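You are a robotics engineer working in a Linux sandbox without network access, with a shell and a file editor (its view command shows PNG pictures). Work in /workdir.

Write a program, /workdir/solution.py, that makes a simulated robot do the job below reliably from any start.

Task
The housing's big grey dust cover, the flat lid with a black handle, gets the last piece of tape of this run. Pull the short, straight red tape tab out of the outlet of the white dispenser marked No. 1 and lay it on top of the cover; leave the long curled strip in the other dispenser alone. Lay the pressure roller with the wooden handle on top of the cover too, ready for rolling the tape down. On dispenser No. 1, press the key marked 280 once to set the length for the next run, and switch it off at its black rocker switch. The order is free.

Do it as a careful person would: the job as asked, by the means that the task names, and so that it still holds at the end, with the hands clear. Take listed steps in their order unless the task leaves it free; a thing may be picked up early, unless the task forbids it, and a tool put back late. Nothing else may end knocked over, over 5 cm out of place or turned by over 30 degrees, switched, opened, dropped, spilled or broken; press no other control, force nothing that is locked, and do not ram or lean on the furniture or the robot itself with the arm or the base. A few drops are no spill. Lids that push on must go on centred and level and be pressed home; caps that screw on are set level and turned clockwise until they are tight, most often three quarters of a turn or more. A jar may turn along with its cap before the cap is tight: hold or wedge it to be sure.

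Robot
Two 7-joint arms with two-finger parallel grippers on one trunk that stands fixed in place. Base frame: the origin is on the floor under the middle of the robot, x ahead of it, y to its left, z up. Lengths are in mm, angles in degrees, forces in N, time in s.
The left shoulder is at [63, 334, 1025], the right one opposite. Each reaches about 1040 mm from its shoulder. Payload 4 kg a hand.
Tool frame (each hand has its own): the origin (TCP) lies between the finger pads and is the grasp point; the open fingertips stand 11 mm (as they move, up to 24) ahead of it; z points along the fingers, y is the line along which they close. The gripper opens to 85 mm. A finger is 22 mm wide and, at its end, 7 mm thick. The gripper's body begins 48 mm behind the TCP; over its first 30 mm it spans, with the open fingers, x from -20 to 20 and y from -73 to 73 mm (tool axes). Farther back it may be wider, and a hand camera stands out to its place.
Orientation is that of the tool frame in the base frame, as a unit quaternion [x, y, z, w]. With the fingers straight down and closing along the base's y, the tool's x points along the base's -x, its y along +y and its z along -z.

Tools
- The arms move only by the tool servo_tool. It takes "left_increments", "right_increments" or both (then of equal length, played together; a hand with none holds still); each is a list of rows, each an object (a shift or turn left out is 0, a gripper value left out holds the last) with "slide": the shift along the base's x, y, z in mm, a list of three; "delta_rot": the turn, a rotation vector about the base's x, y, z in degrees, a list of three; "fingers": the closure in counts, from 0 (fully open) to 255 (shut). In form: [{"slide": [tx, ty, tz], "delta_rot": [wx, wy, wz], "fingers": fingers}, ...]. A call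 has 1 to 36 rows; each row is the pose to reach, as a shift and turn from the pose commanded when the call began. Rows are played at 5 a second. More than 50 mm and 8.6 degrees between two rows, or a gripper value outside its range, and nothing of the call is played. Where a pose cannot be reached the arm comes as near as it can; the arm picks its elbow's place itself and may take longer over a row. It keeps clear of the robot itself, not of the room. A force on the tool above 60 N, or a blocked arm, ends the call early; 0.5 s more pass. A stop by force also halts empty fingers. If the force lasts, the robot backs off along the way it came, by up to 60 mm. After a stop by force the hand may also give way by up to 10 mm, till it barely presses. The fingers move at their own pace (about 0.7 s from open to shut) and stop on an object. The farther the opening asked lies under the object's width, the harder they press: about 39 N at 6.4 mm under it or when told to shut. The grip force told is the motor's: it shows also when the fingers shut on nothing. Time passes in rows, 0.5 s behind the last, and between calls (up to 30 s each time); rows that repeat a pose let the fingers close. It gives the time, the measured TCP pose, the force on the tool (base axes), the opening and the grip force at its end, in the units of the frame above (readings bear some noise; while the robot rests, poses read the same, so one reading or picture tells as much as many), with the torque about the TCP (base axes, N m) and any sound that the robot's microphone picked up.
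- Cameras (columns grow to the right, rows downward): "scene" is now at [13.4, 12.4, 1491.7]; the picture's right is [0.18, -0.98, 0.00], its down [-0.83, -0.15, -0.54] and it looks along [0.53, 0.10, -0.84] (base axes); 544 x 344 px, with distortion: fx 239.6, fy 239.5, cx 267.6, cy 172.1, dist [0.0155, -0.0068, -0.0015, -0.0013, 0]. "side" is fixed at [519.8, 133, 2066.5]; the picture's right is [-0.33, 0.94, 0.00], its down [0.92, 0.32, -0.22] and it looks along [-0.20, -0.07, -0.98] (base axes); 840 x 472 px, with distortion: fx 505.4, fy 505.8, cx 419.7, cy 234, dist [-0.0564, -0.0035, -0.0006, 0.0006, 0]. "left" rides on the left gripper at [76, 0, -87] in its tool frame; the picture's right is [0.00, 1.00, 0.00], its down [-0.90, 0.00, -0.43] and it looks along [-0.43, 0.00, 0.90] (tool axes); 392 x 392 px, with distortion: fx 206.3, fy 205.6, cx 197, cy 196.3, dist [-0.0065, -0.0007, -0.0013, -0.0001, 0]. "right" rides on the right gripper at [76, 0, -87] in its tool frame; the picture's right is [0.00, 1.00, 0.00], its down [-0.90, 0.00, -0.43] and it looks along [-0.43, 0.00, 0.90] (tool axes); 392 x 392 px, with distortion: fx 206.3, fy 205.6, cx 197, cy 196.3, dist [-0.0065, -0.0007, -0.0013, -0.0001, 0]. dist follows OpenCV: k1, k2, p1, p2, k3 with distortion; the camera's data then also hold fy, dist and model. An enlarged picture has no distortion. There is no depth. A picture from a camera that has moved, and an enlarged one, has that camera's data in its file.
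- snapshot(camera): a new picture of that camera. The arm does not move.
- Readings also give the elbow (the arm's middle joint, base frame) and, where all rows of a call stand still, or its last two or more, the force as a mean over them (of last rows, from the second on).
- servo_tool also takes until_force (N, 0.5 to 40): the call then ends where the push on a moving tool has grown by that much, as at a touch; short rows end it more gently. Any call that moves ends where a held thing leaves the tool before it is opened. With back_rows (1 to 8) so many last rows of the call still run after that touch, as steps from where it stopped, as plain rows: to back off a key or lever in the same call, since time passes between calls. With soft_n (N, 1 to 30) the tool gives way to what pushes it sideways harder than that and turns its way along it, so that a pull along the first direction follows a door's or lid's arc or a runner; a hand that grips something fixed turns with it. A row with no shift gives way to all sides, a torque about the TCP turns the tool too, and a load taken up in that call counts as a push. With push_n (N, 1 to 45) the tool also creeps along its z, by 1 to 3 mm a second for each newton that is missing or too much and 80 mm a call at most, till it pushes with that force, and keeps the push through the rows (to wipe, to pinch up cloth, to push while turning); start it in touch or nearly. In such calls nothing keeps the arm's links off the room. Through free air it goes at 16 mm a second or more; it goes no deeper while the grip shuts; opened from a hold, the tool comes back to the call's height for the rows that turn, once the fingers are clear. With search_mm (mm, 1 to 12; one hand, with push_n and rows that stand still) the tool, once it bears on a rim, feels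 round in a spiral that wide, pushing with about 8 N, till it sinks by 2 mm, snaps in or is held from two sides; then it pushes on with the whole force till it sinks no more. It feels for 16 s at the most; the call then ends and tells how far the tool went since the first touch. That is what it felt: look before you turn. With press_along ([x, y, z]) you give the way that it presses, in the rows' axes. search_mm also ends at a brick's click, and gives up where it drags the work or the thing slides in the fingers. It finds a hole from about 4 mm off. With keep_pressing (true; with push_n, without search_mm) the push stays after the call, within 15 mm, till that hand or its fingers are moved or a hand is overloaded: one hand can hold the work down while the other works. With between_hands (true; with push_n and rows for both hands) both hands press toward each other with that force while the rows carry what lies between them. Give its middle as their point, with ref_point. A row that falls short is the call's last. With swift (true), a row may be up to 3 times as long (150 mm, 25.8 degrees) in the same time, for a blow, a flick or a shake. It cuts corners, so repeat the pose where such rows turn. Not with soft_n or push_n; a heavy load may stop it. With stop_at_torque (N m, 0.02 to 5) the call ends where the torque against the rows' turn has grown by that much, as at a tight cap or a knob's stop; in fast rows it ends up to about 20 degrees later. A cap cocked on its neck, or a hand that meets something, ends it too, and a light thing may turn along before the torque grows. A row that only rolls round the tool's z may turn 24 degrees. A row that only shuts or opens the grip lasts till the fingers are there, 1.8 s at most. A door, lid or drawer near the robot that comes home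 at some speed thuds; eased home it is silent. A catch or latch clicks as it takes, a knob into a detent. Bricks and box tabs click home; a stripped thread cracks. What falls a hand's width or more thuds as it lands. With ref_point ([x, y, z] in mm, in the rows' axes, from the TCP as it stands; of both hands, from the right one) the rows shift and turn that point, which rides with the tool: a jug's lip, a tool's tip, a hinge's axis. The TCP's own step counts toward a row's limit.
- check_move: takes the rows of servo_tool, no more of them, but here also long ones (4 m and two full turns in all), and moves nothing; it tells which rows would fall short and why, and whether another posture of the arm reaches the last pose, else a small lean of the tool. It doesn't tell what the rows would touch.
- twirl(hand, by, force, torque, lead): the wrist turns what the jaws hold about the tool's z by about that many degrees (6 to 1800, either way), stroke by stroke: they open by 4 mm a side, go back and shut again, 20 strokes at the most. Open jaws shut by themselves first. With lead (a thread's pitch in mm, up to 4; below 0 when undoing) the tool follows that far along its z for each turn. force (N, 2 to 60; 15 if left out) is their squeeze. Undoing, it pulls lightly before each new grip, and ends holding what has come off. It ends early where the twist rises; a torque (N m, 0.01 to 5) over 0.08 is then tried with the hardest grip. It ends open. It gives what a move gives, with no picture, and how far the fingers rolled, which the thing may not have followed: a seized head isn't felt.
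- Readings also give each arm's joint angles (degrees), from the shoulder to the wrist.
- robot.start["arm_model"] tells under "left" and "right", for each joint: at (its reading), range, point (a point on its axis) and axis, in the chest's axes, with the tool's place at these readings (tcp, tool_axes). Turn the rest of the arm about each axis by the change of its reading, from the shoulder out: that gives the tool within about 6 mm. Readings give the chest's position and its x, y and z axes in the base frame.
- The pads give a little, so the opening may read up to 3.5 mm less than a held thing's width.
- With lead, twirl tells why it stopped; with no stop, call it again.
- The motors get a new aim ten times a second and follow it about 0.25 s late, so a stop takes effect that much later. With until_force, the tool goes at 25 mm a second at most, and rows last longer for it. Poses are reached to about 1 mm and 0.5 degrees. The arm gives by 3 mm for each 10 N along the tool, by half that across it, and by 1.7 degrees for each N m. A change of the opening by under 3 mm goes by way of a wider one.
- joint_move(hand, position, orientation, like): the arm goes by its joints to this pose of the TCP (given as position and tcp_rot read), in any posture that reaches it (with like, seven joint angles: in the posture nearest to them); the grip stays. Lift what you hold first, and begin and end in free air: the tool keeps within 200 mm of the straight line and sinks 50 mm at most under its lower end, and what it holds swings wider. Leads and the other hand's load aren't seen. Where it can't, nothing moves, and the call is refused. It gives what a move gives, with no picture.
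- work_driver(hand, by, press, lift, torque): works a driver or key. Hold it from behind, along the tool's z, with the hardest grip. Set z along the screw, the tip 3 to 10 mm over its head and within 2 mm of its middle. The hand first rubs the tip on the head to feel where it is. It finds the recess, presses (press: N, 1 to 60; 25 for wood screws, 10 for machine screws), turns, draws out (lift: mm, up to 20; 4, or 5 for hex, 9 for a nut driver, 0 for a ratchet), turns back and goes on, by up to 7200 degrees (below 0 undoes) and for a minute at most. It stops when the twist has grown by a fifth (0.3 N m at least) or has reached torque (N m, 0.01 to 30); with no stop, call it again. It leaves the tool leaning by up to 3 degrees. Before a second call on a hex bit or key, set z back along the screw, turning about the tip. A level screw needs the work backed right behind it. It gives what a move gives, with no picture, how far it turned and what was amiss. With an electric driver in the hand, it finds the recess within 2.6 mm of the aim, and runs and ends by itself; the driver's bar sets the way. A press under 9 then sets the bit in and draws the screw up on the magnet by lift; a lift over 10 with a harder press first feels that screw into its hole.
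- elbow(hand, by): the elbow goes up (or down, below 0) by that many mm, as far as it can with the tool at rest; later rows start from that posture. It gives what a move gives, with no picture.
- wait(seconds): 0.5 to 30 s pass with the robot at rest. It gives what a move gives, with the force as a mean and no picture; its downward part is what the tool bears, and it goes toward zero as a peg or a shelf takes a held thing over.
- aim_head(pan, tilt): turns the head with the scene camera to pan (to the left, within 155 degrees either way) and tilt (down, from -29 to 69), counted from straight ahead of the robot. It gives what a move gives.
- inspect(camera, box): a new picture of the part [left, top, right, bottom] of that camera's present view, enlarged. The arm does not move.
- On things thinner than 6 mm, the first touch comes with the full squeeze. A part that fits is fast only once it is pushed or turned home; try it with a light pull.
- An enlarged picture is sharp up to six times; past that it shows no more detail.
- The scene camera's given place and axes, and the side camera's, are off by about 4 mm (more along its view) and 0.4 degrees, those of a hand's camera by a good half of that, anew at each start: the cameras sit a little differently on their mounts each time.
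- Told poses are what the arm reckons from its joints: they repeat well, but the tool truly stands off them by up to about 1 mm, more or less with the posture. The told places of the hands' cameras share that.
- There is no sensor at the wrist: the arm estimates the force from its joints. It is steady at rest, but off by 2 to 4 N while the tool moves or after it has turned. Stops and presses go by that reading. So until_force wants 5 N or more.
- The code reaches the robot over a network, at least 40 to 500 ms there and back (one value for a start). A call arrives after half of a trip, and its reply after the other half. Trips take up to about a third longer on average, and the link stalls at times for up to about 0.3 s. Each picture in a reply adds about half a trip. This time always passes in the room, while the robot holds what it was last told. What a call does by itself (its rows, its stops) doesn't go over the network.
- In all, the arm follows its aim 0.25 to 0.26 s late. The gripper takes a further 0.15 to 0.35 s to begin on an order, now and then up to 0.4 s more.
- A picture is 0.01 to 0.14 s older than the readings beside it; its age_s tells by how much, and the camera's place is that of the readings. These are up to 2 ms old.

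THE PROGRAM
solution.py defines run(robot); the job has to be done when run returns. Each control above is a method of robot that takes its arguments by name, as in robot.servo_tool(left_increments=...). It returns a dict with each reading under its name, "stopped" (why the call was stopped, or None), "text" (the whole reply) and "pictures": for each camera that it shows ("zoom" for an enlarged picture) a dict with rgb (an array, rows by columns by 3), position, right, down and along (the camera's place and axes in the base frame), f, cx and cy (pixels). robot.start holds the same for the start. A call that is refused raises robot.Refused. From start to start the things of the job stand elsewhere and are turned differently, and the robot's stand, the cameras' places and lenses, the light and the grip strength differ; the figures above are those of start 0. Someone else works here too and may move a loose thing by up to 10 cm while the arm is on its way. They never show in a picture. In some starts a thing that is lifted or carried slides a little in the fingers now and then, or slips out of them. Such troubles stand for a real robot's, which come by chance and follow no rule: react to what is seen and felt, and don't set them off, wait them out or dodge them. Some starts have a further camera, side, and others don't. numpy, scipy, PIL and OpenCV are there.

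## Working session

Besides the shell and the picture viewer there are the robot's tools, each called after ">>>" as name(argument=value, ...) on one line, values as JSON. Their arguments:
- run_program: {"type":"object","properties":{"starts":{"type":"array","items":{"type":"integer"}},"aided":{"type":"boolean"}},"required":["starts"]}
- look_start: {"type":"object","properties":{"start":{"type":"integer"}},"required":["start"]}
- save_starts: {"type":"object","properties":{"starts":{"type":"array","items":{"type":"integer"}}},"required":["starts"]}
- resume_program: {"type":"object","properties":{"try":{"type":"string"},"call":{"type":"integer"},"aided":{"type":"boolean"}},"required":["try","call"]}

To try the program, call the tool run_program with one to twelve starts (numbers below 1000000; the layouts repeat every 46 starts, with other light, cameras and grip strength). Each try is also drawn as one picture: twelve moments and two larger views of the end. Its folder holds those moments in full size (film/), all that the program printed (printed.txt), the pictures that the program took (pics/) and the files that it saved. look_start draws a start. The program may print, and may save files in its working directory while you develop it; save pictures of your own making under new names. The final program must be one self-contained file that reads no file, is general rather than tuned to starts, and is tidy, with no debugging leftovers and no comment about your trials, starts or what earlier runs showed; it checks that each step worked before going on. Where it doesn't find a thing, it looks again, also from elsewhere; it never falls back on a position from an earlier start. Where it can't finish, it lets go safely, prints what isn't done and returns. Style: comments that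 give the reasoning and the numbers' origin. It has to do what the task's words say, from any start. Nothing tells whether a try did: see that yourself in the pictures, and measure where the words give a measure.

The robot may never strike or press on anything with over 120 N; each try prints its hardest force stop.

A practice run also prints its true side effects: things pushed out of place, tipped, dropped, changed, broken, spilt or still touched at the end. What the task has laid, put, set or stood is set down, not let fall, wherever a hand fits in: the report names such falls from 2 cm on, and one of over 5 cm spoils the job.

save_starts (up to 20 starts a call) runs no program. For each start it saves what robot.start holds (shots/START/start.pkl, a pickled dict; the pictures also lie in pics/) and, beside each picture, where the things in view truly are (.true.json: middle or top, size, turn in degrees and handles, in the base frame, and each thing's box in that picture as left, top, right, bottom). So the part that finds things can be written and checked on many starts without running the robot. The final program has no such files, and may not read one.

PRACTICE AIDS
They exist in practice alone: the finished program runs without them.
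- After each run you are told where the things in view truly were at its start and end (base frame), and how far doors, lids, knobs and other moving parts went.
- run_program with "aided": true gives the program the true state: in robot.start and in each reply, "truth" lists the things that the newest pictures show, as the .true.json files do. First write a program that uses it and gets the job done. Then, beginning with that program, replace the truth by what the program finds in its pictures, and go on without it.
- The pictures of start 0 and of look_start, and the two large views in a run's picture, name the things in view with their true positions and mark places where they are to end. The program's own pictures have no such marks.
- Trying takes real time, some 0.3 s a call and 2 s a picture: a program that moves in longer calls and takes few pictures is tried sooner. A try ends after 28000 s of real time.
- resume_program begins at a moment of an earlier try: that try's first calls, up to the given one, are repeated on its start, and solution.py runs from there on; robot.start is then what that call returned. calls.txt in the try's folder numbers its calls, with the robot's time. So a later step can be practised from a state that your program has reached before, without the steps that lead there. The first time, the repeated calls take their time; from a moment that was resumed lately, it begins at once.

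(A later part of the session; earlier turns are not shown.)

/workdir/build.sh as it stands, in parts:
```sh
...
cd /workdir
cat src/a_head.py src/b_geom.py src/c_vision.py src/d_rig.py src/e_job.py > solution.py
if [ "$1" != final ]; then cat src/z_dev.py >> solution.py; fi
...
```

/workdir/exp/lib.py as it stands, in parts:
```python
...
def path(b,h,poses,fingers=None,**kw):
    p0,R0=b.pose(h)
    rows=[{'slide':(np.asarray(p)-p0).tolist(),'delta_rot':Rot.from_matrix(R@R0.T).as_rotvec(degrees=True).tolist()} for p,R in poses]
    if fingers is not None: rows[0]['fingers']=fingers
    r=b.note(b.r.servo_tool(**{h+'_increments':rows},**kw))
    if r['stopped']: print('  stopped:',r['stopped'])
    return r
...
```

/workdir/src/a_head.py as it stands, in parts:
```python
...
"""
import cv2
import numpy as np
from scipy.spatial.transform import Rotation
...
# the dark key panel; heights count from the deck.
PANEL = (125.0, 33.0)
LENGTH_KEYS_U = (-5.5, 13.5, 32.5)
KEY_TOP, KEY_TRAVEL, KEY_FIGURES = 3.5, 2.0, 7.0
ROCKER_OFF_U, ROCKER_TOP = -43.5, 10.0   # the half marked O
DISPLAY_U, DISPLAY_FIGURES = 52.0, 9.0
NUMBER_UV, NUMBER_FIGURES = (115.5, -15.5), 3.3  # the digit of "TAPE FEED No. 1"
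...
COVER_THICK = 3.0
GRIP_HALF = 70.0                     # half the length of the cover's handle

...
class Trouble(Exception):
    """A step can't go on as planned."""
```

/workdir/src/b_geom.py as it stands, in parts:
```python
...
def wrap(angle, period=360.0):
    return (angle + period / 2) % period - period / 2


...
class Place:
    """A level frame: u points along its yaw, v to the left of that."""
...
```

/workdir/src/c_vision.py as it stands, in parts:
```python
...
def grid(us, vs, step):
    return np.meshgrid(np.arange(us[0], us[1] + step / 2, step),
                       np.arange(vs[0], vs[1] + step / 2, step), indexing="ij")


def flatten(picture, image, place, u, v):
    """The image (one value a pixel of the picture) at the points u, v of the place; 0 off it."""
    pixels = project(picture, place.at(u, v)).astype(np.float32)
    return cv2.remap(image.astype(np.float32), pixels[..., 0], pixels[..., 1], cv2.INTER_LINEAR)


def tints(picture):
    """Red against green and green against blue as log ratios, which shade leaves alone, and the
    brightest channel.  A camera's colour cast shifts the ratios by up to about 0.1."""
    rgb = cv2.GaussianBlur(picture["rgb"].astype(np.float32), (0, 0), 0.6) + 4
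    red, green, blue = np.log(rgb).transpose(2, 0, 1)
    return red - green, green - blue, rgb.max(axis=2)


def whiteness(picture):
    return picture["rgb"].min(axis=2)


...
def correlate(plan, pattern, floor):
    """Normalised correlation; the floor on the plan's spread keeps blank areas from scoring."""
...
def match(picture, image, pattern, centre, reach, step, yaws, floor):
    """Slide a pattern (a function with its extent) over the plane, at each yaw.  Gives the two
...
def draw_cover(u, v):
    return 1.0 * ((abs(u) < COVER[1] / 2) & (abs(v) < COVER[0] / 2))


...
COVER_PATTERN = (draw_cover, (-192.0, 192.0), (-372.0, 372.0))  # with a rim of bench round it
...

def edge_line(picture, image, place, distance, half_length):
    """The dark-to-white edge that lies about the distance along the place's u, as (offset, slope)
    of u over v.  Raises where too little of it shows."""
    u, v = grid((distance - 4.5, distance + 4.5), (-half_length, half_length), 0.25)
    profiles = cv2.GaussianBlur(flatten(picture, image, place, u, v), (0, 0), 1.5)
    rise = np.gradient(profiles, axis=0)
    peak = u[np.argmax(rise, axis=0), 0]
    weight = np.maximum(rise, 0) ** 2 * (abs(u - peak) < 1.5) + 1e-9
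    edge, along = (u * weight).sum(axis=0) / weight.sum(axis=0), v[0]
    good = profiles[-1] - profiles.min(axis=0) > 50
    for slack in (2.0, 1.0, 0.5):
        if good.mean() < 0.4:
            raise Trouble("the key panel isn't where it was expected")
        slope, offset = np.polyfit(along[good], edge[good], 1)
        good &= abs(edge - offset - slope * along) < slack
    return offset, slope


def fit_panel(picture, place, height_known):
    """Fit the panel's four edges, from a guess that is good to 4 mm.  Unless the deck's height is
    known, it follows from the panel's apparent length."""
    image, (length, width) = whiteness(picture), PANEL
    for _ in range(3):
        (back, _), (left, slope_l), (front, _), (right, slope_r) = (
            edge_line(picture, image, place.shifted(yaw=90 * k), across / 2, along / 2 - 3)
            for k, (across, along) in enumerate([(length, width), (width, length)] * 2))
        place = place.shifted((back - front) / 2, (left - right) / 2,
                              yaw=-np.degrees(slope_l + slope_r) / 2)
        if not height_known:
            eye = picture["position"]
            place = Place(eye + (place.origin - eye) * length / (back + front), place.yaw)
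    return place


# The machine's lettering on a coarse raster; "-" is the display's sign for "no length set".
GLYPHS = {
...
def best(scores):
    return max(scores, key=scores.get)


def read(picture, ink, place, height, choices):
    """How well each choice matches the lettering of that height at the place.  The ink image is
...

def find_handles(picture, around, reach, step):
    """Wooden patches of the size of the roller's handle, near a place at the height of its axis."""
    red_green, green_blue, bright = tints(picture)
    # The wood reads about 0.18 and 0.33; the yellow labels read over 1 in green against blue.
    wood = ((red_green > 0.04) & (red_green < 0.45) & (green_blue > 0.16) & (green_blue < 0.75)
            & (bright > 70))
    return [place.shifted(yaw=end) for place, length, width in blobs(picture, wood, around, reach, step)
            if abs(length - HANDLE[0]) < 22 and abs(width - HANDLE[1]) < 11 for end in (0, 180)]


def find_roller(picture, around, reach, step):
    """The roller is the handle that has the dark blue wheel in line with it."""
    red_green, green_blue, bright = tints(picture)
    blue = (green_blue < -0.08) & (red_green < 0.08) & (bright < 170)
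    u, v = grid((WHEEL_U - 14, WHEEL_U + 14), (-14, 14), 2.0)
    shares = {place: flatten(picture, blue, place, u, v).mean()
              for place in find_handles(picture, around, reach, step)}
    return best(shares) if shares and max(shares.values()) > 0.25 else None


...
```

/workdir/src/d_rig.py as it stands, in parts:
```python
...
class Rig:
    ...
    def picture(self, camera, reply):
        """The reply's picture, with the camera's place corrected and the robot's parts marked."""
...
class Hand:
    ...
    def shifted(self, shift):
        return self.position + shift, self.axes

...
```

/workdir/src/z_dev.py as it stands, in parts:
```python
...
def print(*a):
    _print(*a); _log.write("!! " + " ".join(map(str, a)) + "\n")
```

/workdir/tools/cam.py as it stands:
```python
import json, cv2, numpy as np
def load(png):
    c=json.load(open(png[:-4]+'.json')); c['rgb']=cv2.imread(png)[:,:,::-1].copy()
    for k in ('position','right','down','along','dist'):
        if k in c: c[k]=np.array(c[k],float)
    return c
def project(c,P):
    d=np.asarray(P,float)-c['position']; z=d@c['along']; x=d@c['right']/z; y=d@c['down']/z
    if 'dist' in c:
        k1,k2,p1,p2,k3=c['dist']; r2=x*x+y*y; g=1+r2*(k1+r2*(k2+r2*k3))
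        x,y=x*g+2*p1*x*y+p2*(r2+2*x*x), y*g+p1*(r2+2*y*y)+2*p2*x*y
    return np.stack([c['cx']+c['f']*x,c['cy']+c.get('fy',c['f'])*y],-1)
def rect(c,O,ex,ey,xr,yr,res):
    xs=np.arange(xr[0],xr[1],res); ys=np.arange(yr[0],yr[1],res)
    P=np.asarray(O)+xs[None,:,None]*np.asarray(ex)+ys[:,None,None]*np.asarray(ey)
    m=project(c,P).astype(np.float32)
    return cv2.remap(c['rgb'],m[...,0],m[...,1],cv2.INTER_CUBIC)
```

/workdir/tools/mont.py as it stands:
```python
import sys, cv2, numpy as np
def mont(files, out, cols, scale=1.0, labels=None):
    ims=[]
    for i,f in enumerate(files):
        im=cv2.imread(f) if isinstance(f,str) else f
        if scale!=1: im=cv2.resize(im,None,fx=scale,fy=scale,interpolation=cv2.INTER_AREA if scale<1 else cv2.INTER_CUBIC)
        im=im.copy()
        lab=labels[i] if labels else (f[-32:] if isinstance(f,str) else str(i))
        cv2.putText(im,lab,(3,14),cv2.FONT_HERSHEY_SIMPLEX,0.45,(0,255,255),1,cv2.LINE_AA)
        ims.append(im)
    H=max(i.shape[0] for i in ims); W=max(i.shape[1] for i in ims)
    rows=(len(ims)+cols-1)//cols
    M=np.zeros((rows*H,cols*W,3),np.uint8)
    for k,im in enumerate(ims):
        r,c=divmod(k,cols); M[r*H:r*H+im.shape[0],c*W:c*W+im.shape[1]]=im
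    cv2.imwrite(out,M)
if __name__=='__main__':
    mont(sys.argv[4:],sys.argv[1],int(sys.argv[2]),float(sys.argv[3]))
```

>>> resume_program(try="runs/011_start0", call=29, aided=true)

```text
start 0: the program ran to its end; ended at 70 s after 8 calls; force stops 0; side effects: none; picture: runs/013_start0/film.png
truly, at the start (base frame, mm): tape tab middle [361.0, -259.0, 859.0], its own corners [[330.0, -253.0, 856.0], [333.0, -273.0, 856.0], [392.0, -265.0, 860.0], [389.0, -245.0, 860.0]], 100% lying open; dust cover middle [556.0, 357.0, 806.0], turned -87.0 degrees; pressure roller middle [482.0, -105.0, 793.0], turned 0.0 degrees; first dispenser short length key middle [475.0, -302.0, 936.0], slid to -0.0 (shut 0.0, open 2.0); first dispenser power switch middle [412.0, -311.0, 939.0], turned to 7.0 degrees (shut -7.0, open 7.0); first dispenser roller knob middle [408.0, -253.0, 946.0], turned to 70.0 degrees (shut -70.0, open 70.0); first dispenser feed key middle [437.0, -307.0, 936.0], slid to -0.0 (shut 0.0, open 2.0); first dispenser tab length key middle [456.0, -305.0, 936.0], slid to -0.0 (shut 0.0, open 2.0); second dispenser roller knob middle [426.0, -393.0, 946.0], turned to 70.0 degrees (shut -70.0, open 70.0); first dispenser long length key middle [494.0, -300.0, 936.0], slid to -0.0 (shut 0.0, open 2.0); first dispenser mode switch middle [548.0, -293.0, 939.0], turned to -7.0 degrees (shut -7.0, open 7.0); second dispenser power switch middle [430.0, -451.0, 939.0], turned to 7.0 degrees (shut -7.0, open 7.0); second dispenser feed key middle [455.0, -447.0, 936.0], slid to -0.0 (shut 0.0, open 2.0); second dispenser tab length key middle [474.0, -445.0, 936.0], slid to -0.0 (shut 0.0, open 2.0); second dispenser short length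 key middle [493.0, -442.0, 936.0], slid to -0.0 (shut 0.0, open 2.0); first dispenser reel hub middle [565.0, -238.0, 910.0], turned to 0.0 degrees (shut 0.0, open 360.0)
truly, at the end (base frame, mm): tape tab middle [361.0, -259.0, 859.0], its own corners [[330.0, -253.0, 856.0], [333.0, -273.0, 856.0], [392.0, -265.0, 860.0], [389.0, -245.0, 860.0]], 100% lying open; dust cover middle [556.0, 357.0, 806.0], turned -87.0 degrees; pressure roller middle [482.0, -105.0, 793.0], turned 0.0 degrees; first dispenser short length key middle [475.0, -302.0, 936.0], slid to -0.0 (shut 0.0, open 2.0); first dispenser power switch middle [412.0, -311.0, 939.0], turned to -7.0 degrees (shut -7.0, open 7.0); first dispenser feed key middle [437.0, -307.0, 936.0], slid to -0.0 (shut 0.0, open 2.0); first dispenser tab length key middle [456.0, -305.0, 936.0], slid to -0.0 (shut 0.0, open 2.0); first dispenser roller knob middle [408.0, -253.0, 946.0], turned to 70.0 degrees (shut -70.0, open 70.0); first dispenser long length key middle [494.0, -300.0, 936.0], slid to -0.0 (shut 0.0, open 2.0); second dispenser roller knob middle [426.0, -393.0, 946.0], turned to 70.0 degrees (shut -70.0, open 70.0); first dispenser mode switch middle [548.0, -293.0, 939.0], turned to -7.0 degrees (shut -7.0, open 7.0); second dispenser power switch middle [430.0, -451.0, 939.0], turned to 7.0 degrees (shut -7.0, open 7.0); first tape dispenser middle [483.0, -259.0, 857.0], turned -82.0 degrees; second dispenser long length key middle [512.0, -440.0, 936.0], slid to -0.0 (shut 0.0, open 2.0); first dispenser reel hub middle [565.0, -238.0, 910.0], turned to 0.0 degrees (shut 0.0, open 360.0); second tape dispenser middle [501.0, -399.0, 857.0], turned -82.0 degrees
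truly, parts that move: first dispenser short length key slides from 0 (shut) to 2 (open) mm: -0 at the start, -0 to 1.1 on the way, -0 at the end; first dispenser power switch turns from -7 (shut) to 7 (open) degrees: 7 at the start, -7 to 7 on the way, -7 at the end; first dispenser roller knob turns from -70 (shut) to 70 (open) degrees: 70 at the start, 70 to 70 on the way, 70 at the end; first dispenser feed key slides from 0 (shut) to 2 (open) mm: -0 at the start, -0 to -0 on the way, -0 at the end; first dispenser tab length key slides from 0 (shut) to 2 (open) mm: -0 at the start, -0 to -0 on the way, -0 at the end; second dispenser roller knob turns from -70 (shut) to 70 (open) degrees: 70 at the start, 70 to 70 on the way, 70 at the end; first dispenser long length key slides from 0 (shut) to 2 (open) mm: -0 at the start, -0 to -0 on the way, -0 at the end; first dispenser mode switch turns from -7 (shut) to 7 (open) degrees: -7 at the start, -7 to -7 on the way, -7 at the end
, 19.5, 0.4, 99.3, -0.3, 61.4, 94.4] ; right_elbow: [201.0, -325.8, 1421.1] ; right joints allow a turn about the tool's z of: [330.0, -150.0] ; heard: click ; stopped in row 18 (right hand): the force on the tool changed by as much as was asked; the commanded pose now lies on the row's line, as far along as the tool got
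KEYS ['stopped', 'text', 'clock', 'chest position', 'chest axes', 'head pan, tilt', 'truth', 'pictures'] | stopped None | clock: 62.5 ; right_position: [474.3, -303.5, 980.5] ; right_tcp_rot: [0.658, 0.753, 0.0, -0.001] ; right_contact_force: [-0.9, 0.1, 2.0] ; right_wrist_torque: [-0.01, -0.14, -0.12] ; right_finger_gap: 0.0 ; right_grip_force: 30.9 ; right_joint angles: [3.6, 18.2, 0.3, 97.1, -0.3, 64.7, 94.5] ; right_elbow: [192.0, -327.0, 1424.1] ; right joints allow a turn about the tool's z of: [330.0, -90.0]
KEYS ['stopped', 'text', 'clock', 'chest position', 'chest axes', 'head pan, tilt', 'heard', 'stopped in row 17 (right hand)', 'truth', 'pictures'] | stopped stopped in row 17 (right hand): the force on the tool changed by as much as was asked; the commanded pose now lies on the row's line, as far along as the tool got | clock: 68.0 ; right_position: [417.6, -309.8, 965.1] ; right_tcp_rot: [0.658, 0.753, -0.001, -0.002] ; right_contact_force: [0.8, -0.5, 2.5] ; right_wrist_torque: [0.03, 0.13, 0.05] ; right_finger_gap: 0.0 ; right_grip_force: 31.7 ; right_joint angles: [2.7, 12.3, -0.2, 108.6, -0.1, 59.3, 94.8] ; right_elbow: [150.1, -331.0, 1436.0] ; right joints allow a turn about the tool's z of: [340.0, -90.0] ; heard: click ; stopped in row 17 (right hand): the force on the tool changed by as much as was asked; the commanded pose now lies on the row's line, as far along as the tool got
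{'name': 'first dispenser power switch', 'centre': [412.0, -311.0, 939.0], 'handles': [[405.0, -312.0, 942.0]], 'moves': 'turns', 'axis': [0.13, -0.99, 0.0], 'pivot': [412.0, -311.0, 938.0], 'now': -7.0, 'shut_open': [-7.0, 7.0]}
KEYS ['stopped', 'text', 'clock', 'chest position', 'chest axes', 'head pan, tilt', 'truth', 'pictures'] | stopped None | clock: 69.5 ; right_position: [416.8, -310.1, 984.8] ; right_tcp_rot: [0.658, 0.753, 0.0, -0.001] ; right_contact_force: [0.6, -0.1, -0.7] ; right_wrist_torque: [0.01, 0.09, -0.15] ; right_finger_gap: 0.0 ; right_grip_force: 31.6 ; right_joint angles: [2.6, 10.8, -0.3, 106.5, -0.1, 62.9, 94.9] ; right_elbow: [139.0, -332.0, 1438.0] ; right joints allow a turn about the tool's z of: [280.0, -80.0]
```

View /workdir/tmp/m.png

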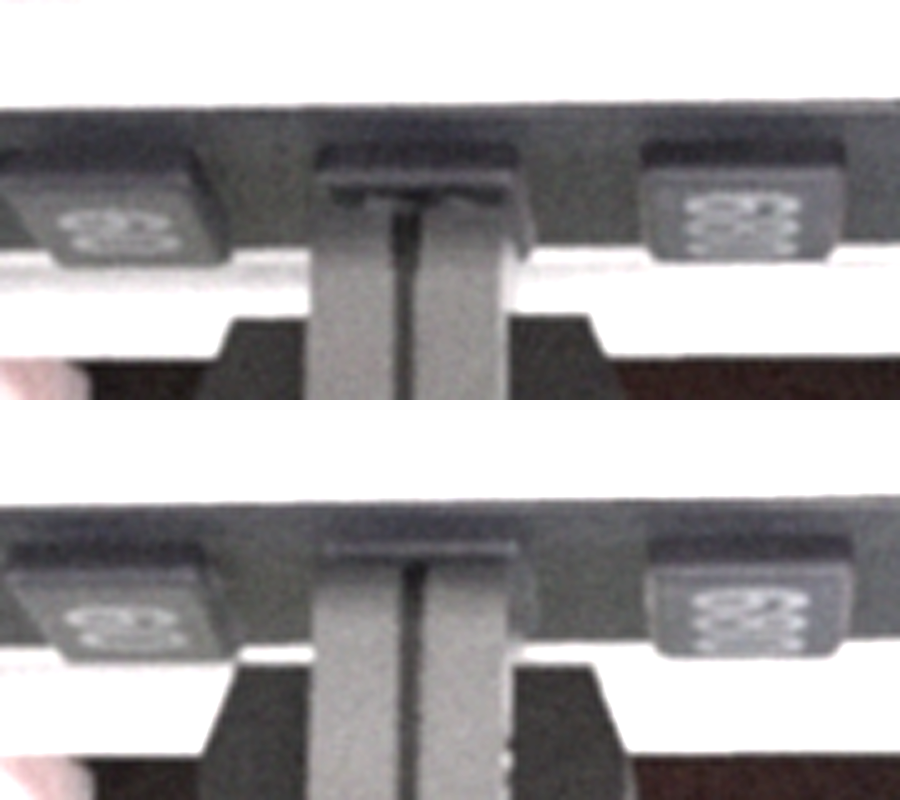

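```bash
cd /workdir && head -3 runs/013_start0/printed.txt; cat runs/013_start0/calls.txt | tail -9; grep -n -i "heard" runs/011_start0/calls.txt runs/012_start0/printed.txt | head
```

```text
KEYS ['stopped', 'text', 'clock', 'a touch in row 19; it went on from row 25', 'chest position', 'chest axes', 'head pan, tilt', 'heard', 'truth', 'pictures'] | stopped None | clock: 56.0 ; right_position: [473.4, -303.1, 983.6] ; right_tcp_rot: [0.658, 0.753, 0.0, -0.001] ; right_contact_force: [-2.0, 0.0, 0.4] ; right_mean force: [-2.04, -0.85, 1.37] ; right_wrist_torque: [-0.02, -0.16, -0.18] ; right_finger_gap: 0.0 ; right_grip_force: 31.3 ; right_joint angles: [3.9, 17.9, 0.6, 96.9, -0.4, 65.3, 94.5] ; right_elbow: [190.1, -325.9, 1425.1] ; right joints allow a turn about the tool's z of: [330.0, -90.0] ; a touch in row 19; it went on from row 25 ; heard: click
KEYS ['stopped', 'text', 'clock', 'chest position', 'chest axes', 'head pan, tilt', 'heard', 'stopped in row 18 (right hand)', 'truth', 'pictures'] | stopped stopped in row 18 (right hand): the force on the tool changed by as much as was asked; the commanded pose now lies on the row's line, as far along as the tool got | clock: 61.5 ; right_position: [474.3, -302.6, 960.3] ; right_tcp_rot: [0.658, 0.753, -0.001, -0.002] ; right_contact_force: [-0.1, 0.1, 3.2] ; right_wrist_torque: [-0.07, -0.04, -0.05] ; right_finger_gap: 0.0 ; right_grip_force: 29.2 ; right_joint angles: [3.8, 19.5, 0.4, 99.3, -0.3, 61.4, 94.4] ; right_elbow: [201.0, -325.8, 1421.1] ; right joints allow a turn about the tool's z of: [330.0, -150.0] ; heard: click ; stopped in row 18 (right hand): the force on the tool changed by as much as was asked; the commanded pose now lies on the row's line, as far along as the tool got
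KEYS ['stopped', 'text', 'clock', 'chest position', 'chest axes', 'head pan, tilt', 'truth', 'pictures'] | stopped None | clock: 62.5 ; right_position: [474.3, -303.5, 980.5] ; right_tcp_rot: [0.658, 0.753, 0.0, -0.001] ; right_contact_force: [-0.9, 0.1, 2.0] ; right_wrist_torque: [-0.01, -0.14, -0.12] ; right_finger_gap: 0.0 ; right_grip_force: 30.9 ; right_joint angles: [3.6, 18.2, 0.3, 97.1, -0.3, 64.7, 94.5] ; right_elbow: [192.0, -327.0, 1424.1] ; right joints allow a turn about the tool's z of: [330.0, -90.0]
29 50.6 s servo_tool
30 56.0 s servo_tool
31 57.0 s servo_tool
32 61.5 s servo_tool
33 62.5 s servo_tool
34 63.7 s servo_tool
35 68.0 s servo_tool
36 68.3 s snapshot
37 69.5 s servo_tool
```

```bash
cd /workdir && python3 tools/mont.py tmp/m.png 3 1.0 runs/011_start0/pics/{117_scene,160_scene,177_zoom,007_right,008_zoom,132_zoom,145_zoom,154_zoom,110_left}.png; cat > tools/t_hand2.py <<'EOF'
import sys,json,pickle,time,glob
sys.path.insert(0,'/workdir/tools')
from cam import load
exec(''.join(open(f'/workdir/src/{n}.py').read() for n in ('a_head','b_geom','c_vision')))
D='/workdir/runs/011_start0/pics/'
p=load(D+'007_right.png'); guess=Place([466.0, -300.7, 934.0],8.0)
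for h in (-24,-12,0,12,24):
    s,pl=match(p, whiteness(p), PANEL_PATTERN, guess.at(h=h), 45, 1.5,guess.yaw + np.arange(-12, 13, 2), 20)[0]
    print(h,round(s,3),pl.origin,pl.yaw)
    try: f=fit_panel(load(D+'008_zoom.png'),pl,False); print('   ',f.origin,f.yaw)
    except Trouble as t: print('   ',t)
EOF
python3 tools/t_hand2.py
```

```text
-24 0.612 [ 467.04379826 -308.12701052  910.        ] 8.0
    the key panel isn't where it was expected
-12 0.694 [ 460.89343019 -307.47664702  922.        ] 8.0
    the key panel isn't where it was expected
0 0.817 [ 459.40802809 -307.68540667  934.        ] 8.0
    [ 460.13074998 -306.88591412  938.40429336] 7.794287555062056
12 0.828 [ 462.17007264 -305.78248526  946.        ] 8.0
    the key panel isn't where it was expected
24 0.688 [ 466.4175193  -303.67080421  958.        ] 8.0
    the key panel isn't where it was expected
```

View /workdir/tmp/m.png

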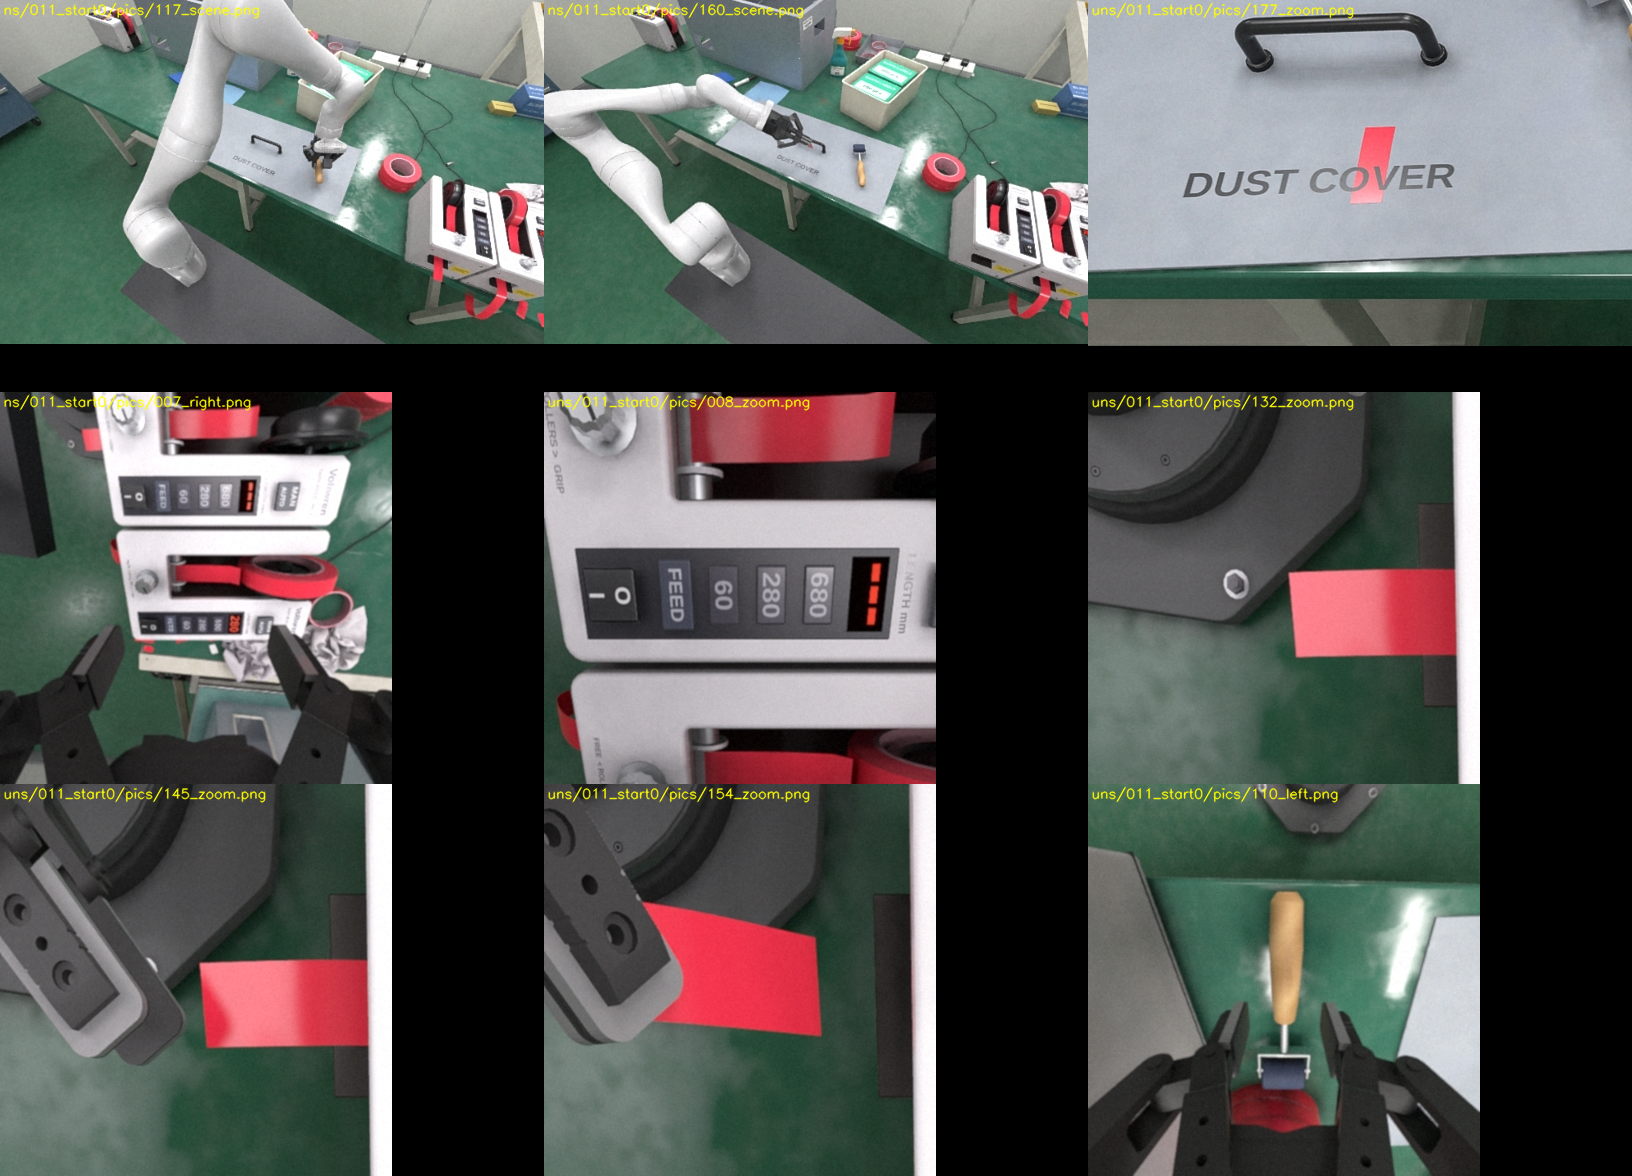

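```bash
cd /workdir && cat >> tools/t_hand2.py <<'EOF'
z=load(D+'008_zoom.png'); pl=Place([462.17,-305.78,946],8.0)
for k,(ac,al) in enumerate([(125,33),(33,125)]*2):
    place=pl.shifted(yaw=90*k)
    u,v=grid((ac/2-4.5,ac/2+4.5),(-al/2+3,al/2-3),0.25)
    pr=cv2.GaussianBlur(flatten(z,whiteness(z),place,u,v),(0,0),1.5)
    print(k,pr.mean(axis=1).round()[::2])
EOF
python3 tools/t_hand2.py | tail -8; grep -a "left n=" runs/011_start0/log.txt | sed -e 's/.*p=\(\[[^]]*\]\).*el=\(\[[^]]*\]\).*/\1 el \2/' | tail -22
```

```text
0 [156. 176. 198. 203. 204. 205. 203. 197. 190. 186. 184. 183. 186. 191.
 195. 197. 196. 194. 193.]
1 [ 75.  77.  80.  81.  82.  83. 101. 149. 189. 200. 201. 201. 202. 202.
 202. 202. 203. 203. 203.]
2 [ 60.  60.  57.  53.  49.  49.  52.  66. 105. 154. 177. 182. 184. 186.
 188. 189. 190. 191. 191.]
3 [ 58.  57.  56.  57.  61.  64.  66.  67.  78. 115. 165. 191. 195. 195.
 195. 195. 195. 195. 195.]
[329.5, 330.4, 1220.1] el [26.0, 336.0, 1444.2]
[329.9, 330.2, 1220.2] el [26.9, 335.9, 1444.0]
[339.4, -252.1, 1098.0] el [130.9, 220.1, 1425.1]
[302.0, -257.3, 1000.9] el [140.0, 79.7, 1354.0]
[301.1, -257.3, 894.6] el [119.9, -45.0, 1206.9]
[301.4, -257.3, 862.4] el [123.2, -58.8, 1173.0]
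[322.8, -254.1, 863.2] el [137.1, -56.1, 1174.9]
[322.8, -254.2, 863.2] el [136.2, -56.0, 1175.1]
[341.1, -251.6, 907.8] el [227.9, 89.1, 1326.0]
[314.4, -255.3, 947.6] el [191.1, 107.8, 1358.0]
[511.7, 101.1, 1022.8] el [260.0, 611.0, 1265.9]
[472.2, 330.5, 915.2] el [106.9, 740.9, 1102.0]
[472.9, 330.3, 898.1] el [108.0, 743.1, 1088.1]
[472.7, 330.2, 849.5] el [114.1, 746.0, 1058.0]
[457.0, 329.7, 814.3] el [158.2, 735.9, 1079.0]
[457.0, 329.6, 814.3] el [158.2, 735.9, 1079.0]
[457.2, 329.7, 814.3] el [158.2, 735.9, 1079.0]
[457.2, 329.6, 814.2] el [158.2, 735.9, 1079.0]
[457.2, 329.6, 814.2] el [158.2, 735.9, 1079.0]
[442.0, 329.2, 854.2] el [139.0, 735.0, 1108.9]
[441.0, 328.7, 1054.6] el [107.9, 696.0, 1227.0]
[329.4, 329.9, 1220.0] el [25.9, 336.2, 1444.0]
```

```bash
cd /workdir && python3 - <<'EOF'
s=open('src/c_vision.py').read()
old=s[s.index('def edge_line'):s.index('def fit_panel')]
new='''def edge_line(picture, image, place, distance, half_length):
    """The dark-to-white edge that lies about the distance along the place's u, as (offset, slope)
    of u over v.  Raises where too little of it shows."""
    window = 4 + 0.06 * distance  # for an error in the place, and one in the scale
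    u, v = grid((distance - window, distance + window), (-half_length, half_length), 0.25)
    profiles = cv2.GaussianBlur(flatten(picture, image, place, u, v), (0, 0), 1.5)
    rise = np.gradient(profiles, axis=0)
    peak = u[np.argmax(rise, axis=0), 0]
    weight = np.maximum(rise, 0) ** 2 * (abs(u - peak) < 1.5) + 1e-9
    edge, along = (u * weight).sum(axis=0) / weight.sum(axis=0), v[0]
    slope, offset = 0.0, np.median(edge)
    for slack in (2.0, 1.0, 0.5):
        good = (np.ptp(profiles, axis=0) > 50) & (abs(edge - offset - slope * along) < slack)
        if good.mean() < 0.4:
            raise Trouble("the key panel isn't where it was expected")
        slope, offset = np.polyfit(along[good], edge[good], 1)
    return offset, slope


'''
s=s.replace(old,new)
old=s[s.index("# The machine's lettering"):s.index('def find_handles')]
new='''# The machine's figures on a coarse raster.
GLYPHS = {
    "0": ".####. ##..## ##..## ##..## ##..## ##..## ##..## ##..## .####.",
    "1": "..##.. ####.. ..##.. ..##.. ..##.. ..##.. ..##.. ..##.. ######",
    "2": ".####. ##..## ....## ....## ...##. ..##.. .##... ##.... ######",
    "6": ".####. ##..## ##.... #####. ##..## ##..## ##..## ##..## .####.",
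    "8": ".####. ##..## ##..## ##..## .####. ##..## ##..## ##..## .####.",
}


def read(picture, ink, place, height, choices):
    """How well each choice matches the figures of that height within 2 mm of the place.  The ink
    image is high on the figures.  Only fine detail counts, as a lamp may gleam on the keys."""
    def detail(image):
        return image - cv2.GaussianBlur(image, (0, 0), 7)

    cell, step = 3, height / 27
    scores = {}
    for text in choices:
        rows = [".".join(GLYPHS[sign].split()[row] for sign in text) for row in range(9)]
        drawn = np.kron([[float(dot == "#") for dot in row] for row in rows], np.ones((cell, cell)))
        margin = 3 + (max(map(len, choices)) - len(text)) * 7 * cell // 2
        drawn = cv2.GaussianBlur(np.pad(drawn, ((3, 3), (margin, margin))), (0, 0), 1.5)
        half_u, half_v = np.array(drawn.shape) * step / 2 + 2.0
        plan = flatten(picture, ink, place, *grid((-half_u, half_u), (-half_v, half_v), step))
        scores[text] = float(correlate(detail(plan[::-1, ::-1].copy()), detail(drawn), 2).max())
    return scores


def find_key(picture, dispenser, text):
    """The u of the length key with that text, or None if the keys can't be told apart."""
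    fits = [read(picture, whiteness(picture), dispenser.shifted(u, 0, KEY_TOP), KEY_FIGURES, LENGTHS)
            for u in LENGTH_KEYS_U]
    totals = sorted((sum(fit[length] for fit, length in zip(fits, order)), order)
                    for order in permutations(LENGTHS))
    (second, _), (first, order) = totals[-2:]
    return LENGTH_KEYS_U[order.index(text)] if first > max(1.5, second + 0.12) else None


def display_is_lit(picture, dispenser):
    """Even its three dashes cover a fifth of the display with bright red."""
    glow = picture["rgb"][..., 0].astype(float) - picture["rgb"][..., 2]
    u, v = grid((-6, 6), (-12, 12), 0.5)
    return np.mean(flatten(picture, glow, dispenser.shifted(DISPLAY_U), u, v) > 60) > 0.04


def find_cover(picture, top_z):
    """The cover is the one plain grey rectangle of its size on the green bench, with a black
    handle in its middle.  Pixels that an arm hides count neither way."""
    red_green, green_blue, bright = tints(picture)
    green = (green_blue - red_green) / 2  # about 0 on the cover, 0.3 on the bench
    grey = (abs(green) < 0.07) & (abs(red_green + green_blue) < 0.3) & (bright > 100)
    image = np.where(picture["hidden"], 0.0, np.where(grey, 1.0, -1.0))
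    _, place = match(picture, image, COVER_PATTERN, (500, 100, top_z), 720, 12.0,
                     range(-90, 90, 4), 0.5)[0]
    _, place = match(picture, image, COVER_PATTERN, place.origin, 24, 3.0,
                     place.yaw + np.arange(-4, 4.1, 0.5), 0.5)[0]

    def share(where, us, vs, part):
        """The grey share of what shows of that part, or nan if less than a quarter does."""
        u, v = grid(us, vs, 3.0)
        values = flatten(picture, image, where, u, v)[part(u, v)]
        seen = values[abs(values) > 0.5]
        return np.mean(seen > 0) if seen.size > values.size / 4 else np.nan

    inside = share(place, *COVER_PATTERN[1:], lambda u, v: draw_cover(u, v) > 0)
    rim = share(place, *COVER_PATTERN[1:], lambda u, v: draw_cover(u, v) == 0)
    middle = share(place.shifted(h=GRIP[1] / 2), (-45, 45), (-GRIP[0] / 2, GRIP[0] / 2), lambda u, v: u < 99)
    SHARES.append((inside, rim, middle))
    if inside > 0.8 and rim < 0.45:
        return Place(place.origin, wrap(place.yaw, 180))
    return None
SHARES = []


'''
s=s.replace(old,new)
s=s.replace('''    shares = {place: flatten(picture, blue, place, u, v).mean()
              for place in find_handles(picture, around, reach, step)}
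    return best(shares) if shares and max(shares.values()) > 0.25 else None
''','''    share, place = max(((flatten(picture, blue, place, u, v).mean(), place)
                        for place in find_handles(picture, around, reach, step)),
                       key=lambda item: item[0], default=(0, None))
    return place if share > 0.25 else None
''')
s=s.replace("from a guess that is good to 4 mm","from a guess that is good to 3 mm")
open('src/c_vision.py','w').write(s)

s=open('src/a_head.py').read()
s=s.replace('import cv2\n','from itertools import permutations\n\nimport cv2\n')
s=s.replace('PANEL = (125.0, 33.0)\nLENGTH_KEYS_U = (-5.5, 13.5, 32.5)','PANEL = (126.0, 33.0)\nBARE_UV = (0.0, 97.0)                # a strip of the deck with no control near it\nLENGTHS, LENGTH_KEYS_U = ("60", "280", "680"), (-5.5, 13.5, 32.5)')
s=s.replace('3.5, 2.0, 7.0','3.5, 1.5, 7.0').replace('DISPLAY_U, DISPLAY_FIGURES = 52.0, 9.0','DISPLAY_U = 52.0')
s=s.replace("GRIP_HALF = 70.0                     # half the length of the cover's handle","GRIP = (140.0, 48.0)                 # the length and the height of the cover's handle")
open('src/a_head.py','w').write(s)
EOF
cat > tools/t_hand3.py <<'EOF'
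import sys,json,pickle,time,glob
sys.path.insert(0,'/workdir/tools')
from cam import load
exec(''.join(open(f'/workdir/src/{n}.py').read() for n in ('a_head','b_geom','c_vision')))
for f,g in [('011_start0/pics/008_zoom',Place([462.17,-305.78,946],8.0)),('011_start0/pics/012_zoom',Place([478.2,-446.9,934],8.0)),('011_start0/pics/027_zoom',Place([460,-302,934],8.0)),('011_start0/pics/032_zoom',Place([462,-305,934],8.0)),('011_start0/pics/131_zoom',Place([462,-305,934],8.0)),('009_start16/pics/005_zoom',Place([412,-304,934],8.0)),('009_start16/pics/014_zoom',Place([410,-304,934],8.0))]:
    p=load('/workdir/runs/'+f+'.png'); pl=fit_panel(p,g,False)
    print(f,pl.origin.round(1),round(pl.yaw,2),find_key(p,pl,'280'),display_is_lit(p,pl),[[round(x,2) for x in read(p,whiteness(p),pl.shifted(u,0,KEY_TOP),KEY_FIGURES,LENGTHS).values()] for u in LENGTH_KEYS_U])
for f,g in (('013_zoom',Place([478.2,-446.9,936.6],7.8)),('021_zoom',Place([460.0,-306.7,936.6],7.8))):
    p=load('/workdir/runs/011_start0/pics/'+f+'.png'); print(read(p,255-whiteness(p),g.shifted(*NUMBER_UV),3.3,('1','2')))
for s in range(20):
    d=pickle.load(open(f'/workdir/shots/{s}/start.pkl','rb')); p=d['pictures']['scene']; p['hidden']=np.zeros(p['rgb'].shape[:2],bool)
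    c=find_cover(p,783); print(s,c and c.origin.round(),np.round(SHARES[-1],2),end=' | ')
EOF
python3 tools/t_hand3.py
```

```text
011_start0/pics/008_zoom [ 460.1 -306.9  936.8] 7.79 13.5 True [[0.87, 0.27, 0.38], [0.32, 0.84, 0.66], [0.32, 0.63, 0.79]]
011_start0/pics/012_zoom [ 478.1 -446.9  936.6] 7.79 13.5 True [[0.88, 0.27, 0.38], [0.3, 0.86, 0.68], [0.3, 0.66, 0.84]]
011_start0/pics/027_zoom [ 461.4 -301.8  936.7] 7.8 13.5 True [[0.87, 0.25, 0.35], [0.31, 0.79, 0.62], [0.32, 0.57, 0.66]]
011_start0/pics/032_zoom [ 460.1 -307.   936.7] 7.8 13.5 True [[0.86, 0.26, 0.37], [0.32, 0.82, 0.63], [0.31, 0.61, 0.73]]
011_start0/pics/131_zoom [ 459.6 -306.3  936.9] 7.79 13.5 False [[0.85, 0.29, 0.36], [0.31, 0.85, 0.68], [0.32, 0.67, 0.83]]
009_start16/pics/005_zoom [ 412.  -303.5  933.7] 7.86 13.5 True [[0.88, 0.26, 0.43], [0.37, 0.85, 0.68], [0.38, 0.67, 0.85]]
009_start16/pics/014_zoom [ 409.  -302.8  933.2] 7.74 13.5 True [[0.88, 0.26, 0.35], [0.28, 0.86, 0.68], [0.29, 0.67, 0.85]]
{'1': 0.4475320875644684, '2': 0.9058202505111694}
{'1': 0.8992667198181152, '2': 0.37452515959739685}
0 [563. 363. 783.] [0.99 0.18 0.94] | 1 [579. 397. 783.] [0.99 0.15 0.92] | 2 [522. 425. 783.] [1.   0.21 0.95] | 3 [534. 362. 783.] [0.99 0.27 0.93] | 4 [551. 387. 783.] [1.   0.2  0.94] | 5 [525. 413. 783.] [0.99 0.2  0.95] | 6 [485. 385. 783.] [0.99 0.1  0.92] | 7 [553. 341. 783.] [0.98 0.2  0.89] | 8 [533. 386. 783.] [0.99 0.18 0.92] | 9 [572. 352. 783.] [0.99 0.13 0.93] | 10 [599. 394. 783.] [0.98 0.27 0.94] | 11 [535. 344. 783.] [0.97 0.15 0.88] | 12 [592. 460. 783.] [1.   0.24 0.97] | 13 [571. 404. 783.] [0.99 0.11 0.89] | 14 [623. 351. 783.] [0.98 0.1  0.91] | 15 [618. 338. 783.] [0.96 0.13 0.95] | 16 [478. 339. 783.] [0.99 0.1  0.91] | 17 [572. 347. 783.] [0.99 0.13 0.91] | 18 [593.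 433. 783.] [0.98 0.13 0.93] | 19 [613. 345. 783.] [0.97 0.07 0.9 ] | 
```

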